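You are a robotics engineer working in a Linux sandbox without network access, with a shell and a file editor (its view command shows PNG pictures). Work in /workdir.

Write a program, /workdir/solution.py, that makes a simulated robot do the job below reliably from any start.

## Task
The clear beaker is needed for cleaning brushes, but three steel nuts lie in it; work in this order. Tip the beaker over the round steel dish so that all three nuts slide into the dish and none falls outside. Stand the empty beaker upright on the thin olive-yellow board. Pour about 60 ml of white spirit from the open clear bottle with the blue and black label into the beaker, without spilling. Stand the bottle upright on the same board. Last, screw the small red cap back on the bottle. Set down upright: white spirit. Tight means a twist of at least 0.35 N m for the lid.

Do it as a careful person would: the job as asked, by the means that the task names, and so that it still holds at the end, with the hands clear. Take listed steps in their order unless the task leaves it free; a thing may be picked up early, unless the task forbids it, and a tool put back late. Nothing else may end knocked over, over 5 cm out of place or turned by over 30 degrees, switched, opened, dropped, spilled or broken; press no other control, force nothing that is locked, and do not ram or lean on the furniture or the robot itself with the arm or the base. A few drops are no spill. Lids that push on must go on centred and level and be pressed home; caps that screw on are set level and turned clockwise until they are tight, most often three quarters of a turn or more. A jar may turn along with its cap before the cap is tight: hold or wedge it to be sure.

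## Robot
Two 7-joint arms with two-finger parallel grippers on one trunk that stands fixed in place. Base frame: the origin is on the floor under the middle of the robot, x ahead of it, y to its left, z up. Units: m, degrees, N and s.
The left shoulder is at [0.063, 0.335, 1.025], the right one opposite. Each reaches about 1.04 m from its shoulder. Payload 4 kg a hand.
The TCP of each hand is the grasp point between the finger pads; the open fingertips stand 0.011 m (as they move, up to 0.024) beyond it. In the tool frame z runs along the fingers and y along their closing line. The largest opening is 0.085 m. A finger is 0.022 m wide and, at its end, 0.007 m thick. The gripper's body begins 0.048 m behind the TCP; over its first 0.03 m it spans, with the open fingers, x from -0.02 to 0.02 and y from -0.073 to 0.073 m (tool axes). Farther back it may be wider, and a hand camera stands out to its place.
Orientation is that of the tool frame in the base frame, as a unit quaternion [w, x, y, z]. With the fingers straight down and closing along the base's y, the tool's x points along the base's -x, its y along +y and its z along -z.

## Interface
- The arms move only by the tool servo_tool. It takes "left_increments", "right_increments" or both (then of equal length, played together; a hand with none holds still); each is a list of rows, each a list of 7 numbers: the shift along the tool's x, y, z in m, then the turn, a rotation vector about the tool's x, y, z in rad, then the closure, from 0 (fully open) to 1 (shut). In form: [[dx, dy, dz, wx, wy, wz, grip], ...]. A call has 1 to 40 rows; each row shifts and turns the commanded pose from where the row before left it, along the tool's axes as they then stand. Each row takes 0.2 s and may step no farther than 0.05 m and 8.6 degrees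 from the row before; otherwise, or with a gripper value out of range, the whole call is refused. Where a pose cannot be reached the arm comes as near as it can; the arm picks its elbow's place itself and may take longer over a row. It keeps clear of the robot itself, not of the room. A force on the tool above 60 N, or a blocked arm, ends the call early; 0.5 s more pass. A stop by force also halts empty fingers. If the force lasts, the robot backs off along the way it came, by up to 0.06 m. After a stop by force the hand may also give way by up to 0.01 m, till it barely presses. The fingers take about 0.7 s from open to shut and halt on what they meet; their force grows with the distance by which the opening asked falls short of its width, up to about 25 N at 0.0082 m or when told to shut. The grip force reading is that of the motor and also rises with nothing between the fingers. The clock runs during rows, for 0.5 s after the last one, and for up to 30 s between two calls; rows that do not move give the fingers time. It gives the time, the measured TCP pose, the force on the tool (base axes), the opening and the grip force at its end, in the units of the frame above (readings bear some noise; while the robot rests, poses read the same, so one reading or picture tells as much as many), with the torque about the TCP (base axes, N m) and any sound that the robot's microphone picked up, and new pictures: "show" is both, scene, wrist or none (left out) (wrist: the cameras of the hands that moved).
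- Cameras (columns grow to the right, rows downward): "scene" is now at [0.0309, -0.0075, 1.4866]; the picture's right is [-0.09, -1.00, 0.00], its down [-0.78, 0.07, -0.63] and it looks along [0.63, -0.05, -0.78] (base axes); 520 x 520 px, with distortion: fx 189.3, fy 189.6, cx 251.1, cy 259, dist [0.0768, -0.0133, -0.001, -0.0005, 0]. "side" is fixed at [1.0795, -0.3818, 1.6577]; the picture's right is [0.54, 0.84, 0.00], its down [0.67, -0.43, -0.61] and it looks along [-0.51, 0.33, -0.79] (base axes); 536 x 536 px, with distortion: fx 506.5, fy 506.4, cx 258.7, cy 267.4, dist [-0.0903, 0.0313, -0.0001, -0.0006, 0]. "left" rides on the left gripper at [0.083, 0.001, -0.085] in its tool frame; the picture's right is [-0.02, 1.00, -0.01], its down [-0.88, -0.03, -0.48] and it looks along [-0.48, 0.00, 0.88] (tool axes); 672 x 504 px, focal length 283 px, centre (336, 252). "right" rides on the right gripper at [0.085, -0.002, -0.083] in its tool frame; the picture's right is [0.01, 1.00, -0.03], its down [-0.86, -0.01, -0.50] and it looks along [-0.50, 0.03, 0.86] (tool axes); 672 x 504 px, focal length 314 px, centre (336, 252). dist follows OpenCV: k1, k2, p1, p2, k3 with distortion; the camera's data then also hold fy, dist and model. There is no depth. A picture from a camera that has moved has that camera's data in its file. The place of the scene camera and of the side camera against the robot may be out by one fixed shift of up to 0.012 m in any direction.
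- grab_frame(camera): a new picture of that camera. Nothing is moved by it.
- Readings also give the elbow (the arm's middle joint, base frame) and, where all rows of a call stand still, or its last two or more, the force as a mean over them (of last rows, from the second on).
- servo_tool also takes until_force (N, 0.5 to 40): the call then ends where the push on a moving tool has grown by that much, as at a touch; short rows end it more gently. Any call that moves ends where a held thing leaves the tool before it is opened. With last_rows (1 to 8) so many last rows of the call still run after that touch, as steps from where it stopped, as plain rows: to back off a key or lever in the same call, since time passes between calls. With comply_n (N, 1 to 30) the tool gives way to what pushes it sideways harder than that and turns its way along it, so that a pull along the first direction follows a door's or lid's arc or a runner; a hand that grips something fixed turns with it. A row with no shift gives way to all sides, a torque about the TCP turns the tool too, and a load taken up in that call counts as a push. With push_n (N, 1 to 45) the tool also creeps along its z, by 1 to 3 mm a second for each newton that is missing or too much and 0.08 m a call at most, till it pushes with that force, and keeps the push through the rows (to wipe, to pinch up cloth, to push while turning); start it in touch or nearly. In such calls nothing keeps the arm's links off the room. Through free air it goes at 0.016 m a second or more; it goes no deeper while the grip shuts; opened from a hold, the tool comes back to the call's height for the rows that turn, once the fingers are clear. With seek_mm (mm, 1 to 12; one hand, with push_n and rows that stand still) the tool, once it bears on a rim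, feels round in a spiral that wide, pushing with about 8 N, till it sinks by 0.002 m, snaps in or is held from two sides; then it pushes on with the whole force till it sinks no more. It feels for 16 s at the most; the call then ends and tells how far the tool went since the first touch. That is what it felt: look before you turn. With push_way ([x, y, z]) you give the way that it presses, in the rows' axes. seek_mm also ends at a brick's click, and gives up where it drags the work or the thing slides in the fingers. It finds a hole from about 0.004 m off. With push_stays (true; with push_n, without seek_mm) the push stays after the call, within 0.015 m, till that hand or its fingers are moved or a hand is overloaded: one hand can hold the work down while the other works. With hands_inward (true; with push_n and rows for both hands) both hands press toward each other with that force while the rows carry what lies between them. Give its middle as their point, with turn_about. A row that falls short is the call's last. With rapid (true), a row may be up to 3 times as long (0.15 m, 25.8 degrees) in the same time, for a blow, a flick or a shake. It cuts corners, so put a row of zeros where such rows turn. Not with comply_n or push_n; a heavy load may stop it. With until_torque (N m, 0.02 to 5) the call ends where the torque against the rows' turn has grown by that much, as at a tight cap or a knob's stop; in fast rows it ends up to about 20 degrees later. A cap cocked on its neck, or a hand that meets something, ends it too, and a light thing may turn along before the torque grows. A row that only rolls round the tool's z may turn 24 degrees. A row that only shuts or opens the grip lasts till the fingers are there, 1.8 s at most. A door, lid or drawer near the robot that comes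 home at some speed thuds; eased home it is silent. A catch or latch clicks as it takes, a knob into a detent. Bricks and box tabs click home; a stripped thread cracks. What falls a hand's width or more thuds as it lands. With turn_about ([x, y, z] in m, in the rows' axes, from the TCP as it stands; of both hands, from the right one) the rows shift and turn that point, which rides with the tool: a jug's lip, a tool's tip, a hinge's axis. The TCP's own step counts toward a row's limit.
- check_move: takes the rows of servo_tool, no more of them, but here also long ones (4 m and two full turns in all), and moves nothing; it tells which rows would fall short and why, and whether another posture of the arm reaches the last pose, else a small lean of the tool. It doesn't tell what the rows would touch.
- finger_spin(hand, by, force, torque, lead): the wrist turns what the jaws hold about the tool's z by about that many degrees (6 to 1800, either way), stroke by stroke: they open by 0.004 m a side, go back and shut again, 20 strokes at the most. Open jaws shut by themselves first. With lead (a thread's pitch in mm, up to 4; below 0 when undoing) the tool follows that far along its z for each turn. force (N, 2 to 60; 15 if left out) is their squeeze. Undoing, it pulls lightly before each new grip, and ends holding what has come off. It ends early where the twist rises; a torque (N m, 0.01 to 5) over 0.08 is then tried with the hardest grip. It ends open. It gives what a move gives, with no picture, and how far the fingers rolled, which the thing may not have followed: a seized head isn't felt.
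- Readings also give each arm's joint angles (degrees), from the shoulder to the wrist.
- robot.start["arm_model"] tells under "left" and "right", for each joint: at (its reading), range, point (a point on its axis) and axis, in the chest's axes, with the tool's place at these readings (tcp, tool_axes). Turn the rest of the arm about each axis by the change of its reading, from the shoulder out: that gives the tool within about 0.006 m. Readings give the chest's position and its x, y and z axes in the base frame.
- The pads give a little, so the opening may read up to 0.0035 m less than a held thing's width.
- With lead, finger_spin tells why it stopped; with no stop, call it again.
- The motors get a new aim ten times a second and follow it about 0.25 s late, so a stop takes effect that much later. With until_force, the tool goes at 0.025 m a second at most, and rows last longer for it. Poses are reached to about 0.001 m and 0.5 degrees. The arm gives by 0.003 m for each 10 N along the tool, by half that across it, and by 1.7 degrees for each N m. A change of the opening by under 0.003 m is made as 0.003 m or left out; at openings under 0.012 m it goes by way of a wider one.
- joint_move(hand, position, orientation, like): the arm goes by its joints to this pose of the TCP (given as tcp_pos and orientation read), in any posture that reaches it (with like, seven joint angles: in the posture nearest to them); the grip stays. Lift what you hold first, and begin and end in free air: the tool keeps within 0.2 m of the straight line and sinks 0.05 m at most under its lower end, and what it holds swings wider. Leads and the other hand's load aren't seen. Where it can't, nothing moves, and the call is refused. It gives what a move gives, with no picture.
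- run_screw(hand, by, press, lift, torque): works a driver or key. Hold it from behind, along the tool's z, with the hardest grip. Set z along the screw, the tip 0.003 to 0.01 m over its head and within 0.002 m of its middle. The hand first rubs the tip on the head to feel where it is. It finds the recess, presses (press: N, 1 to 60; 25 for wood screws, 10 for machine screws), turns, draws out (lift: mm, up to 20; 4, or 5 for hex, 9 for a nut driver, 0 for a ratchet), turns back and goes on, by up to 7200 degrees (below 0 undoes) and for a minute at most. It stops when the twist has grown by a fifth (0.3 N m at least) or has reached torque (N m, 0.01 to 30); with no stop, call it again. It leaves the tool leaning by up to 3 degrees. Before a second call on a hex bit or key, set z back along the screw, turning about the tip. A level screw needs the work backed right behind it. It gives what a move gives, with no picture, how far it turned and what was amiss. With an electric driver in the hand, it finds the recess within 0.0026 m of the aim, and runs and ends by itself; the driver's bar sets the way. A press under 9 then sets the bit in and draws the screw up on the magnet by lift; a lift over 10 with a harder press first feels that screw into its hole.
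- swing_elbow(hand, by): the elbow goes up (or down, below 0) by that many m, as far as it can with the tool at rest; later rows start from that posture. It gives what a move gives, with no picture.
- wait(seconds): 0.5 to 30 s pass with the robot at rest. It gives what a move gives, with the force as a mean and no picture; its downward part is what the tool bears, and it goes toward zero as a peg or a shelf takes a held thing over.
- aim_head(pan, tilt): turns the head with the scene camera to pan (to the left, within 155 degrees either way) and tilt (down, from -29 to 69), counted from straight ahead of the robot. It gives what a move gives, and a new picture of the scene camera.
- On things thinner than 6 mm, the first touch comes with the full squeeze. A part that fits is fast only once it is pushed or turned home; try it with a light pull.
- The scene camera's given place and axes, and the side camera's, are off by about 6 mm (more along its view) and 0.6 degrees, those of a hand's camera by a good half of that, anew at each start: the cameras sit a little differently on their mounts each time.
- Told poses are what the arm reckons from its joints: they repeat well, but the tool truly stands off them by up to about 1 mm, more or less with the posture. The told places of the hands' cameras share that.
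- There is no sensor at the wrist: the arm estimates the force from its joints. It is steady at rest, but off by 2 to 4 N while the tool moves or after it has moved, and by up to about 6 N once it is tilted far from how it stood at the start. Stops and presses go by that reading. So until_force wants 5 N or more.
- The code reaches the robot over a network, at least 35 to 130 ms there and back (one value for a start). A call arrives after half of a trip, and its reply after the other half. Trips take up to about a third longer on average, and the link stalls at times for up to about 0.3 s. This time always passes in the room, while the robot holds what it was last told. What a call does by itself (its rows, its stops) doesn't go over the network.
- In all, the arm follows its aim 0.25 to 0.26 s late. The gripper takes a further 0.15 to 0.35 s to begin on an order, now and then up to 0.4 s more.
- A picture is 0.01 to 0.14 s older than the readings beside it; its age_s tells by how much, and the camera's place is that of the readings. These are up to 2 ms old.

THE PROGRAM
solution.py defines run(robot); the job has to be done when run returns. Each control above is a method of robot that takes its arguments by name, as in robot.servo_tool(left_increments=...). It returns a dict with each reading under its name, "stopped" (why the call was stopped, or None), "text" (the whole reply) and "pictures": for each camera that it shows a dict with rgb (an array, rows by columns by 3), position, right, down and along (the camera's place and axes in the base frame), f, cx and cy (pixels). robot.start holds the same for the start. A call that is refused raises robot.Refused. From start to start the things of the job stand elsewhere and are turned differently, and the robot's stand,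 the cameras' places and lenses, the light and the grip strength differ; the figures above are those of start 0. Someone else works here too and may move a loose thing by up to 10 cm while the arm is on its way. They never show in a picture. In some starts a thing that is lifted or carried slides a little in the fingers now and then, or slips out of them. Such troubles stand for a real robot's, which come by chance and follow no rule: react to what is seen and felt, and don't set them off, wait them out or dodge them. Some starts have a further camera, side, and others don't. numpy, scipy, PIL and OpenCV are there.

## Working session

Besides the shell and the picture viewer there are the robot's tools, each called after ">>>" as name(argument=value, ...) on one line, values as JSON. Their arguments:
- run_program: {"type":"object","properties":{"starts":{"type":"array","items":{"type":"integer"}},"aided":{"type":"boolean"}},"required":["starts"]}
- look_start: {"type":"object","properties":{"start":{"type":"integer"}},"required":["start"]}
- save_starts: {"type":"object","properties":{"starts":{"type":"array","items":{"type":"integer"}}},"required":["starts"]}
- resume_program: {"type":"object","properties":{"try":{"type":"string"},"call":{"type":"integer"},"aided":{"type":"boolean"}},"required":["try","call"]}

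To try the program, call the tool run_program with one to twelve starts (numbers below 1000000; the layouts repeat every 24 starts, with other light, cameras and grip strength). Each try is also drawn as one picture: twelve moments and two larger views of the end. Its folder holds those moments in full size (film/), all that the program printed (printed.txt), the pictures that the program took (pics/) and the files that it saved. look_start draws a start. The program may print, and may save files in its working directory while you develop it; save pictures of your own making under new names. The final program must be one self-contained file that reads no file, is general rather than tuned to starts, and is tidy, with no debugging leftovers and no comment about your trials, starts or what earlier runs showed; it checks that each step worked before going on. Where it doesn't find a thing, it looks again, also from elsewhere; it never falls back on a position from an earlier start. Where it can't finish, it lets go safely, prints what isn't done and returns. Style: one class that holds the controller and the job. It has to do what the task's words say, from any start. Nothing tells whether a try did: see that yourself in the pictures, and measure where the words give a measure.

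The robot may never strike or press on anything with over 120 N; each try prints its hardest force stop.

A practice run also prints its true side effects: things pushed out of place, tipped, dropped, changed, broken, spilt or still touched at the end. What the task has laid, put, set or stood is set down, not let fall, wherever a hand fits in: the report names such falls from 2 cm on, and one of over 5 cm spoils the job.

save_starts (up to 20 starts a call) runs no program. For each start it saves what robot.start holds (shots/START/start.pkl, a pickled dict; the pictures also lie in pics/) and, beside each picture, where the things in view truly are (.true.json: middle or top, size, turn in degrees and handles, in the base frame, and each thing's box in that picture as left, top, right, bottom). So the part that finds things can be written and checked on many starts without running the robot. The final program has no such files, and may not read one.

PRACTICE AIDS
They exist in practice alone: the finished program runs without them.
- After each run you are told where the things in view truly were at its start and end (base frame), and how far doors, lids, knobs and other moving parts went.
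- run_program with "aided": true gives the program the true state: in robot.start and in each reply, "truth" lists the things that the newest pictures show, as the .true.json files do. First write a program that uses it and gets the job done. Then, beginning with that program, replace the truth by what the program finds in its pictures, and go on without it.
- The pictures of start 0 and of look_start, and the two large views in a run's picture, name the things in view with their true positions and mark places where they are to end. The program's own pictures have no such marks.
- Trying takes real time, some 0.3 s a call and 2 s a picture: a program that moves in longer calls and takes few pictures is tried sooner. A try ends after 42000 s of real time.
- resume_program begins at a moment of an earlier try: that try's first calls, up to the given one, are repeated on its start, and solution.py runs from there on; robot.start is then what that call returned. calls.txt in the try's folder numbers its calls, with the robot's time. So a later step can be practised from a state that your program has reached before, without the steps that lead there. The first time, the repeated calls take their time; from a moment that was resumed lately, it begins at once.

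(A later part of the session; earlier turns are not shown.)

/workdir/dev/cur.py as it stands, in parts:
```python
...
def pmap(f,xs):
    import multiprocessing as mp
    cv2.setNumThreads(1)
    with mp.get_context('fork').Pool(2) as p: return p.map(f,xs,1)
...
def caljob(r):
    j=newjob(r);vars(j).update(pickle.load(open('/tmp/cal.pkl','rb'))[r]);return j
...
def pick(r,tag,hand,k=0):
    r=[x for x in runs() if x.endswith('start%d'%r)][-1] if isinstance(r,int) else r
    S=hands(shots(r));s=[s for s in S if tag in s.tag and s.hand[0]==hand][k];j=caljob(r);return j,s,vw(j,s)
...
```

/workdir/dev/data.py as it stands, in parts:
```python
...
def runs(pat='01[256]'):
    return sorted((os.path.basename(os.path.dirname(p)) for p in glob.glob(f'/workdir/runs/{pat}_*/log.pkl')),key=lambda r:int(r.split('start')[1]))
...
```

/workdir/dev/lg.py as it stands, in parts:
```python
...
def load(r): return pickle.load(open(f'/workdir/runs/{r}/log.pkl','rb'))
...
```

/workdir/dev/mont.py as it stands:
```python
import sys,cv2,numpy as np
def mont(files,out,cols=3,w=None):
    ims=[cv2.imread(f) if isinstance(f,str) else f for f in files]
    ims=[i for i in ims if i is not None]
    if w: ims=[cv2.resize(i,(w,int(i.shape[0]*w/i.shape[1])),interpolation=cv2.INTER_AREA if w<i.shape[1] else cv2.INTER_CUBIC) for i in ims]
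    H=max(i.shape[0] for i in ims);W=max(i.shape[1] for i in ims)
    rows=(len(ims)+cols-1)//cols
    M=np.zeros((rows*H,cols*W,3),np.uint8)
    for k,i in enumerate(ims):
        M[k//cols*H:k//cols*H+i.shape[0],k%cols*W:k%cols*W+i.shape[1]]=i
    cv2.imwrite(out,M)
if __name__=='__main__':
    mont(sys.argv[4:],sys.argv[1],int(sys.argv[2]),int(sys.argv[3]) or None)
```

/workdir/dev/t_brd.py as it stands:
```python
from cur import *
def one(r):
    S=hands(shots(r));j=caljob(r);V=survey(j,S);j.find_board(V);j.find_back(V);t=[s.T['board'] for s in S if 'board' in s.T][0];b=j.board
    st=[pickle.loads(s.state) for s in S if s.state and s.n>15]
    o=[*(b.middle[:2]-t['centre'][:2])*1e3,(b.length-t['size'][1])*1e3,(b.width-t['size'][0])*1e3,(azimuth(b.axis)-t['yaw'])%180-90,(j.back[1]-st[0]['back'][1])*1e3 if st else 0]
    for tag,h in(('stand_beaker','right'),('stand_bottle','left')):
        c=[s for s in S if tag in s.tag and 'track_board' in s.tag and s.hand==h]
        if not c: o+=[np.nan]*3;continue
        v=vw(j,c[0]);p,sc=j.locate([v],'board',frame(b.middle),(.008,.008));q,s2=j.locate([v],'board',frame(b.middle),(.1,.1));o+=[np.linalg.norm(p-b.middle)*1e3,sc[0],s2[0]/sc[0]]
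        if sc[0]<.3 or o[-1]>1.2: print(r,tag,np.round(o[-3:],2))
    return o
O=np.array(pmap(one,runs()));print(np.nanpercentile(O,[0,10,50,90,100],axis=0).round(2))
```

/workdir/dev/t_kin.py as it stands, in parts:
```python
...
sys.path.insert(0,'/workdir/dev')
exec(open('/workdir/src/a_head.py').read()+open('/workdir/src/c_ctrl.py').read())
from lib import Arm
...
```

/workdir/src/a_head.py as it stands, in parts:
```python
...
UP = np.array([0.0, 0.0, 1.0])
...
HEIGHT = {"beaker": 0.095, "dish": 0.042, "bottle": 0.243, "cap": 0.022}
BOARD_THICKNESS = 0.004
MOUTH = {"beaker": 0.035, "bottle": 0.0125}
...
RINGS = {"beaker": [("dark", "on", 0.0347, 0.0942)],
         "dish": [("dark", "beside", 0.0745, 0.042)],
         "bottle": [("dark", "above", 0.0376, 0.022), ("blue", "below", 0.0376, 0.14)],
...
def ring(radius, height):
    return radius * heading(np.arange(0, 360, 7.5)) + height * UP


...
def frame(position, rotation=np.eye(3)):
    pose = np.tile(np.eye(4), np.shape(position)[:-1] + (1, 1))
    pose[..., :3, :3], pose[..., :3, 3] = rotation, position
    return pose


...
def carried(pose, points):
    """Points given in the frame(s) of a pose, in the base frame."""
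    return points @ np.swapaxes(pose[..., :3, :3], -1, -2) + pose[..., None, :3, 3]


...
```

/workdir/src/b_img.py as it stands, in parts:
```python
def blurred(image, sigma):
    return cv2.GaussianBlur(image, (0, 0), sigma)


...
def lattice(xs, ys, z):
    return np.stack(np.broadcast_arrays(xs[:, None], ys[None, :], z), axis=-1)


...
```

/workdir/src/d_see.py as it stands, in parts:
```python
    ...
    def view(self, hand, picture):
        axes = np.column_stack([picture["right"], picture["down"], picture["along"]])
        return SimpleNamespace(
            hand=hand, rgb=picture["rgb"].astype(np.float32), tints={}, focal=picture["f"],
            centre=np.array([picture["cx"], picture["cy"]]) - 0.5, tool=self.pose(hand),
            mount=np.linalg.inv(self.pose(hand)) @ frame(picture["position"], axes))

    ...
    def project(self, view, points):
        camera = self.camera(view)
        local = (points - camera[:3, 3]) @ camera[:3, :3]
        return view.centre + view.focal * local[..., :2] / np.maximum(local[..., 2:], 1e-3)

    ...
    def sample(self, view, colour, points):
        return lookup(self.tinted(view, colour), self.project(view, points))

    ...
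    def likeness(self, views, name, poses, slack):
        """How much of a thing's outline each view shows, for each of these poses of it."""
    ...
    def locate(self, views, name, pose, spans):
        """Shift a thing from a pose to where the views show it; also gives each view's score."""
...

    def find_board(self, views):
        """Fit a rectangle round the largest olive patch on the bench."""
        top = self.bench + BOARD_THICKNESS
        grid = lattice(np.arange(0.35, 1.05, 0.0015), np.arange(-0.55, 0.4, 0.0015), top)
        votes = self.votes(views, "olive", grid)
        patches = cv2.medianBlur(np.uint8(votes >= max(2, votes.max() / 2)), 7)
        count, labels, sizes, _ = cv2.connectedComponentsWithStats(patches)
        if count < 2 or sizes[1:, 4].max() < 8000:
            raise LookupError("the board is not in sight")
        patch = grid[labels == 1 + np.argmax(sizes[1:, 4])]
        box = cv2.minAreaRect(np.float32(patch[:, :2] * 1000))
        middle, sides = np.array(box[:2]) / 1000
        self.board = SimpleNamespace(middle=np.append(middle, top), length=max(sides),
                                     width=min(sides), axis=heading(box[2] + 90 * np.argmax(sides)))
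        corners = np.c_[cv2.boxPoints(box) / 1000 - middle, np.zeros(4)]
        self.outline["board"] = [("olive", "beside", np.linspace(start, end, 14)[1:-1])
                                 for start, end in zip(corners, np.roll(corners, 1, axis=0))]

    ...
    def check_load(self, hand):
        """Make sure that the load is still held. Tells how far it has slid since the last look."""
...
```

View /tmp/a.png

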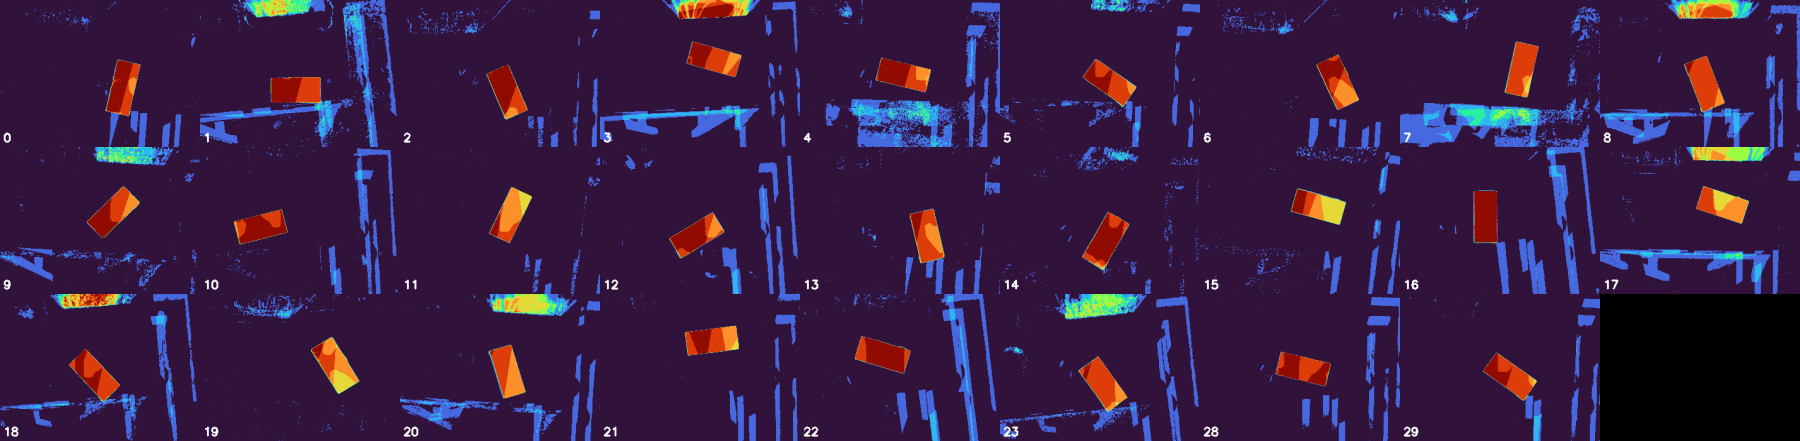

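```bash
cd /workdir && python3 - <<'EOF'
p='src/d_see.py';s=open(p).read()
a=s.index('    def find_board');b=s.index('        middle, sides =')
s=s[:a]+'''    def find_board(self, views):
        """Fit a rectangle round the olive patch on the bench that is most like the board."""
        top, (normal, limit) = self.bench + BOARD_SIZE[2], self.back
        grid = lattice(np.arange(0.35, 1.05, 0.0015), np.arange(-0.55, 0.4, 0.0015), top)
        votes = self.votes(views, "olive", grid) * (grid @ normal < limit + 0.03)
        count, labels, stats, _ = cv2.connectedComponentsWithStats(
            cv2.medianBlur(np.uint8(votes >= max(2, votes.max() / 2)), 7))
        boxes = [cv2.minAreaRect(np.float32(1000 * grid[labels == label][:, :2]))
                 for label in range(1, count) if stats[label, cv2.CC_STAT_AREA] > 8000]
        misfits = [np.abs(np.sort(box[1]) / 1000 - BOARD_SIZE[:2]).max() for box in boxes]
        if min(misfits, default=1) > 0.03:
            raise LookupError("the board is not in sight")
        box = boxes[np.argmin(misfits)]
'''+s[b:]
open(p,'w').write(s)
p='src/a_head.py';s=open(p).read()
s=s.replace("BOARD_THICKNESS = 0.004","BOARD_SIZE = (0.113, 0.24, 0.004)")
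s=s.replace('''         "dish": [("dark"''','''         "nut": [("dark", "beside", 0.0045, 0.011), ("dark", "beside", 0.009, 0.011)],
         "dish": [("dark"''')
open(p,'w').write(s)
EOF
cd dev; python3 t_brd.py | tail -5; cat > t_nut.py <<'EOF'
from cur import *
G=lattice(np.arange(-.025,.026,.001),np.arange(-.025,.026,.001),0).reshape(-1,3);G=G[np.linalg.norm(G,axis=1)<.025]
VAR=[[.004],[.0045],[.005],[.0045,.0085],[.0045,.0095]]
def one(r):
    o=[];A=[];seat=None
    for tag in('empty_beaker/bring_over/carry','beaker_is_empty'):
        j,s,v=pick(r,tag,'l',0)
        if not s.state: return
        L=j.load['left']=pickle.loads(s.state)['load']['left'];j.look=lambda h:v;j.check_load('left');P=v.tool@L.seat
        for R in VAR:
            j.outline['nut']=[('dark','beside',ring(x,.011)) for x in R];o.append(j.likeness([v],'nut',P@frame(G),.0003).max())
        g=j.sample(v,'dark',carried(P,lattice(np.arange(-.035,.035,.0005),np.arange(-.035,.035,.0005),.011).reshape(-1,3)).reshape(140,140,3));A.append(np.uint8(np.clip(128-(g-np.median(g))*200,0,255)))
    return o,np.vstack(A)
O=[x for x in pmap(one,runs()) if x];print(np.percentile([x[0] for x in O],[0,10,50,90,100],axis=0).round(2))
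A=[x[1] for x in O];cv2.imwrite('/tmp/a.png',np.vstack([np.hstack(A[:12]),np.hstack(A[12:24])]))
EOF
python3 t_nut.py
```

```text
multiprocessing.pool.RemoteTraceback: 
"""
Traceback (most recent call last):
  File "/workdir/dev/t_brd.py", line 3, in one
    S=hands(shots(r));j=caljob(r);V=survey(j,S);j.find_board(V);j.find_back(V);t=[s.T['board'] for s in S if 'board' in s.T][0];b=j.board
                                                ~~~~~~~~~~~~^^^
  File "/workdir/solution.py", line 661, in find_board
    continue
TypeError: cannot unpack non-iterable NoneType object
"""

The above exception was the direct cause of the following exception:

Traceback (most recent call last):
  File "/workdir/dev/t_brd.py", line 12, in <module>
    O=np.array(pmap(one,runs()));print(np.nanpercentile(O,[0,10,50,90,100],axis=0).round(2))
               ~~~~^^^^^^^^^^^^
  File "/workdir/dev/cur.py", line 11, in pmap
    with mp.get_context('fork').Pool(2) as p: return p.map(f,xs,1)
                                                     ~~~~~^^^^^^^^
TypeError: cannot unpack non-iterable NoneType object
/workdir/dev/t_nut.py:12: RuntimeWarning: invalid value encountered in cast
  g=j.sample(v,'dark',carried(P,lattice(np.arange(-.035,.035,.0005),np.arange(-.035,.035,.0005),.011).reshape(-1,3)).reshape(140,140,3));A.append(np.uint8(np.clip(128-(g-np.median(g))*200,0,255)))
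/workdir/dev/t_nut.py:12: RuntimeWarning: invalid value encountered in cast
  g=j.sample(v,'dark',carried(P,lattice(np.arange(-.035,.035,.0005),np.arange(-.035,.035,.0005),.011).reshape(-1,3)).reshape(140,140,3));A.append(np.uint8(np.clip(128-(g-np.median(g))*200,0,255)))
multiprocessing.pool.RemoteTraceback: 
"""
Traceback (most recent call last):
  File "/workdir/dev/t_nut.py", line 7, in one
    j,s,v=pick(r,tag,'l',0)
          ~~~~^^^^^^^^^^^^^
  File "/workdir/dev/cur.py", line 27, in pick
    S=hands(shots(r));s=[s for s in S if tag in s.tag and s.hand[0]==hand][k];j=caljob(r);return j,s,vw(j,s)
                        ~~~~~~~~~~~~~~~~~~~~~~~~~~~~~~~~~~~~~~~~~~~~~~~~~~^^^
IndexError: list index out of range
"""

The above exception was the direct cause of the following exception:

Traceback (most recent call last):
  File "/workdir/dev/t_nut.py", line 14, in <module>
    O=[x for x in pmap(one,runs()) if x];print(np.percentile([x[0] for x in O],[0,10,50,90,100],axis=0).round(2))
                  ~~~~^^^^^^^^^^^^
  File "/workdir/dev/cur.py", line 11, in pmap
    with mp.get_context('fork').Pool(2) as p: return p.map(f,xs,1)
                                                     ~~~~~^^^^^^^^
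IndexError: list index out of range
```

```bash
cd /workdir/dev; sed -i 's/j.find_board(V);j.find_back(V)/j.find_back(V);j.find_board(V)/' t_brd.py; python3 t_brd.py 2>&1| tail -5; sed -i 's/        j,s,v=pick(r,tag,.l.,0)/        try: j,s,v=pick(r,tag,"l",0)\n        except IndexError: return/; s/np.median(g))\*200/np.nanmedian(g))*200/' t_nut.py; python3 -W ignore t_nut.py 2>&1 | tail -5
```

```text
[[-3.14 -3.   -3.19 -0.48 -0.84 -9.33  0.51  0.04  1.    0.86  0.15  1.  ]
 [-1.52 -1.75 -0.65  0.41 -0.45 -7.69  1.46  0.55  1.    1.02  0.39  1.  ]
 [-0.32 -0.2   1.    2.87  0.09  0.35  3.5   0.69  1.    1.73  0.61  1.  ]
 [ 0.57  1.11  5.18  5.85  0.45 10.42  5.68  0.74  1.    3.95  0.72  1.  ]
 [ 0.99  1.51  7.06  6.67  0.67 19.76  6.87  0.79  4.75 15.1   0.78  1.91]]
                                                 ~~~~~~~~~^^^^^^^^^^^^^^^^^^^^^^^^^^^^^^^^^^^^^^^^^
    return _nx.concatenate(arrs, 0, dtype=dtype, casting=casting)
           ~~~~~~~~~~~~~~~^^^^^^^^^^^^^^^^^^^^^^^^^^^^^^^^^^^^^^^
ValueError: all the input array dimensions except for the concatenation axis must match exactly, but along dimension 1, the array at index 0 has size 1680 and the array at index 1 has size 1400
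```

```bash
cd /workdir/dev; sed -i 's/A\[:12\]/A[:11]/; s/A\[12:24\]/A[11:22]/' t_nut.py; python3 -W ignore t_nut.py 2>&1 | tail -5
```

```text
[[0.52 0.5  0.48 0.43 0.43 0.2  0.17 0.19 0.13 0.13]
 [0.54 0.55 0.5  0.49 0.47 0.31 0.3  0.3  0.25 0.22]
 [0.7  0.67 0.63 0.53 0.54 0.36 0.36 0.36 0.28 0.28]
 [0.83 0.85 0.82 0.67 0.64 0.45 0.48 0.44 0.34 0.33]
 [0.95 0.94 0.93 0.84 0.78 0.51 0.5  0.51 0.38 0.36]]
```

View /tmp/a.png

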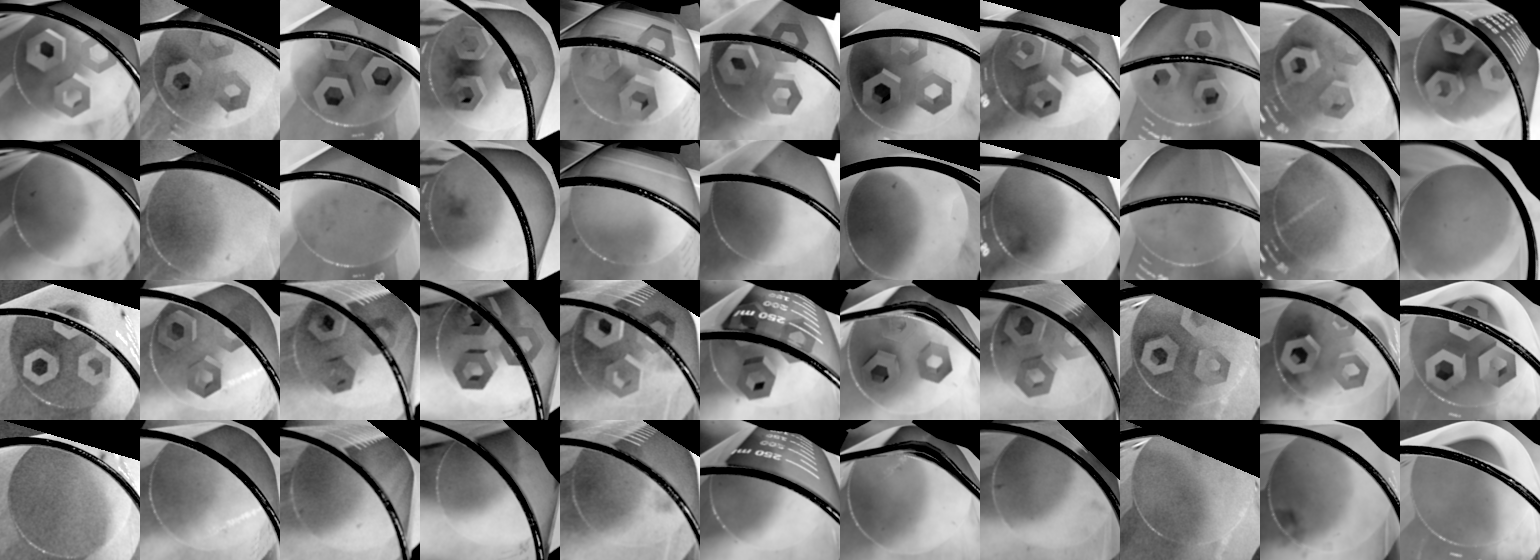

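```bash
cd /workdir/dev
cat e4.py | head -60; ls ../runs/008_start2 ../runs/007_start2; python3 -c "
import pickle,glob
f=sorted(glob.glob('../runs/008_start2/p*.pkl'))[0];d=pickle.load(open(f,'rb'));print(type(d),list(d)[:30] if isinstance(d,dict) else len(d))"; tail -20 ../runs/008_start2/printed.txt | cut -c1-170
```

```text
def run(robot):
    b=Bot(robot);T=b.T;SR=np.array([.06,-.335,0]);SL=np.array([.06,.335,0])
    pb=np.array([.667,-.087,.757])
    b.jaw('right',1-.065/.085,5)
    p,R=b.pose('right')
    b.go('right',[(p+[0,0,.03],R)],step=.01,tag='blift',show='wrist');print(T['white spirit bottle'])
    yaw=az(pb-SL);f=hd(yaw)
    b.go('left',[(pb-.10*f+[0,0,.075],aim(yaw,5))],tag='view',show='wrist')
    h=az(pb-.14*hd(100)-SR)
    P=lambda th,z,s:tipped(pb+[0,0,z]-s*hd(h+90),h,10,70,th,.143,.012)
    way=[P(*a) for a in [(0,.275,.12),(30,.25,.05),(50,.195,.02),(60,.165,.012),(70,.135,.01)]]
    b.go('right',way,step=.02,turn=4,tag='p70',show='wrist');b.snap('left','p70')
    print(T['white spirit bottle'],T['lab beaker'])
    for th in range(72,92,2):
        b.go('right',[P(th,max(.115,.135-(th-70)*.002),.01)],turn=.5,tag='p%d'%th);b.snap('left','p%d'%th)
    print(T['white spirit bottle'],T['lab beaker'])
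../runs/007_start2:
calls.txt
film
film.png
p000_start.pkl
p001_blift.pkl
p002_view.pkl
p003_p70.pkl
p004_p70_left.pkl
p005_p72_left.pkl
p006_p74_left.pkl
p007_p76_left.pkl
p008_p78_left.pkl
p009_p80_left.pkl
p010_p82_left.pkl
p011_p84_left.pkl
p012_p86_left.pkl
p013_p88_left.pkl
p014_p90_left.pkl
pics
printed.txt
solution.py

../runs/008_start2:
calls.txt
film
film.png
p000_start.pkl
p001_h0_left.pkl
p002_h1_left.pkl
p003_h2_left.pkl
p004_h3_left.pkl
p005_h4_left.pkl
p006_h5_left.pkl
p007_h6_left.pkl
p008_h7_left.pkl
p009_h8_left.pkl
p010_h9_left.pkl
p011_h10_left.pkl
p012_h11_left.pkl
p013_back_left.pkl
p014_rest_left.pkl
pics
printed.txt
solution.py
<class 'dict'> ['stopped', 'text', 'clock', 'left_tcp_pos', 'left_orientation', 'left_ft_force', 'left_wrist_torque', 'left_grip_width', 'left_grip_force', 'left_joint angles', 'left_elbow', 'right_tcp_pos', 'right_orientation', 'right_ft_force', 'right_wrist_torque', 'right_grip_width', 'right_grip_force', 'right_joint angles', 'right_elbow', 'chest position', 'chest axes', 'head pan, tilt', 'taken', 'pictures', 'arm_model']
p85 err [-0.     -0.0001  0.0004] 0.10 t=85.1 right [0.7156, -0.2378, 0.8649] F [2.3, 0.2, -1.0] T [-0.14, 0.19, -0.06] w 0.0521 33.2 q [-13.9, 56.9, -28.5, 119.8, -2.1, 
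87.2 [2.4, 0.1, -0.7] [-0.13, 0.2, -0.06] None 468
89.3 [2.3, 0.2, -0.6] [-0.13, 0.19, -0.05] None 689
91.4 [2.3, 0.1, -0.5] [-0.13, 0.19, -0.04] None 904
93.5 [2.3, 0.0, -0.4] [-0.13, 0.21, -0.04] None 1101
95.6 [2.4, 0.0, -0.4] [-0.13, 0.2, -0.02] None 1298
97.7 [2.4, 0.1, -0.3] [-0.14, 0.21, -0.05] None 1495
99.8 [2.4, 0.0, -0.3] [-0.13, 0.2, -0.03] None 1688
101.9 [2.5, -0.1, -0.3] [-0.12, 0.21, -0.02] None 1890
104.0 [2.4, 0.0, -0.4] [-0.13, 0.19, -0.04] None 2101
106.1 [2.4, 0.0, -0.3] [-0.14, 0.19, -0.04] None 2311
108.2 [2.4, 0.0, -0.2] [-0.13, 0.21, -0.04] None 2528
110.3 [2.4, 0.0, -0.3] [-0.13, 0.2, -0.05] None 2745
p75 err [-0.0001  0.0004  0.0001] 0.37 t=112.9 right [0.7057, -0.2379, 0.8567] F [2.7, 0.0, 1.0] T [-0.12, 0.4, 0.08] w 0.0521 32.1 q [-16.1, 58.5, -31.8, 121.1, -3.1, -6
3102
```

```bash
cd /workdir/dev; cat > t10.py <<'EOF'
from cur import *
j=caljob('015_start2');j.now=pickle.load(open('../runs/007_start2/p003_p70.pkl','rb'))
def V(f):
    d=pickle.load(open(f,'rb'));return j.view('left',d['pictures']['left'] if 'pictures' in d else d)
F=sorted(glob.glob('../runs/007_start2/p*_left.pkl'));G=sorted(glob.glob('../runs/008_start2/p*_left.pkl'))
v0=V(F[0]);p,sc=j.locate([v0],'beaker',frame([.667,-.087,.757]),(.012,.012));print(p,sc)
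A=[];B=[];c=j.project(v0,p+.07*UP).round()
for f in [F[0]]+F[6:]+[G[1],G[-1]]:
    v=V(f);cr=lambda im:cv2.resize(cv2.getRectSubPix(im,(130,240),c),None,fx=1.75,fy=1.75,interpolation=cv2.INTER_CUBIC)[...,::-1]
    A.append(cr(np.uint8(np.clip(v.rgb/j.white['left']*150,0,255))));B.append(cr(np.uint8(np.clip(128+300*np.log((blurred(v.rgb,.7)+8)/(blurred(v0.rgb,.7)+8)),0,255))))
cv2.imwrite('/tmp/a.png',np.vstack([np.hstack(A),np.hstack(B)]))
EOF
python3 t10.py
```

```text
[ 0.667  -0.0854  0.7571] [0.3475]
```

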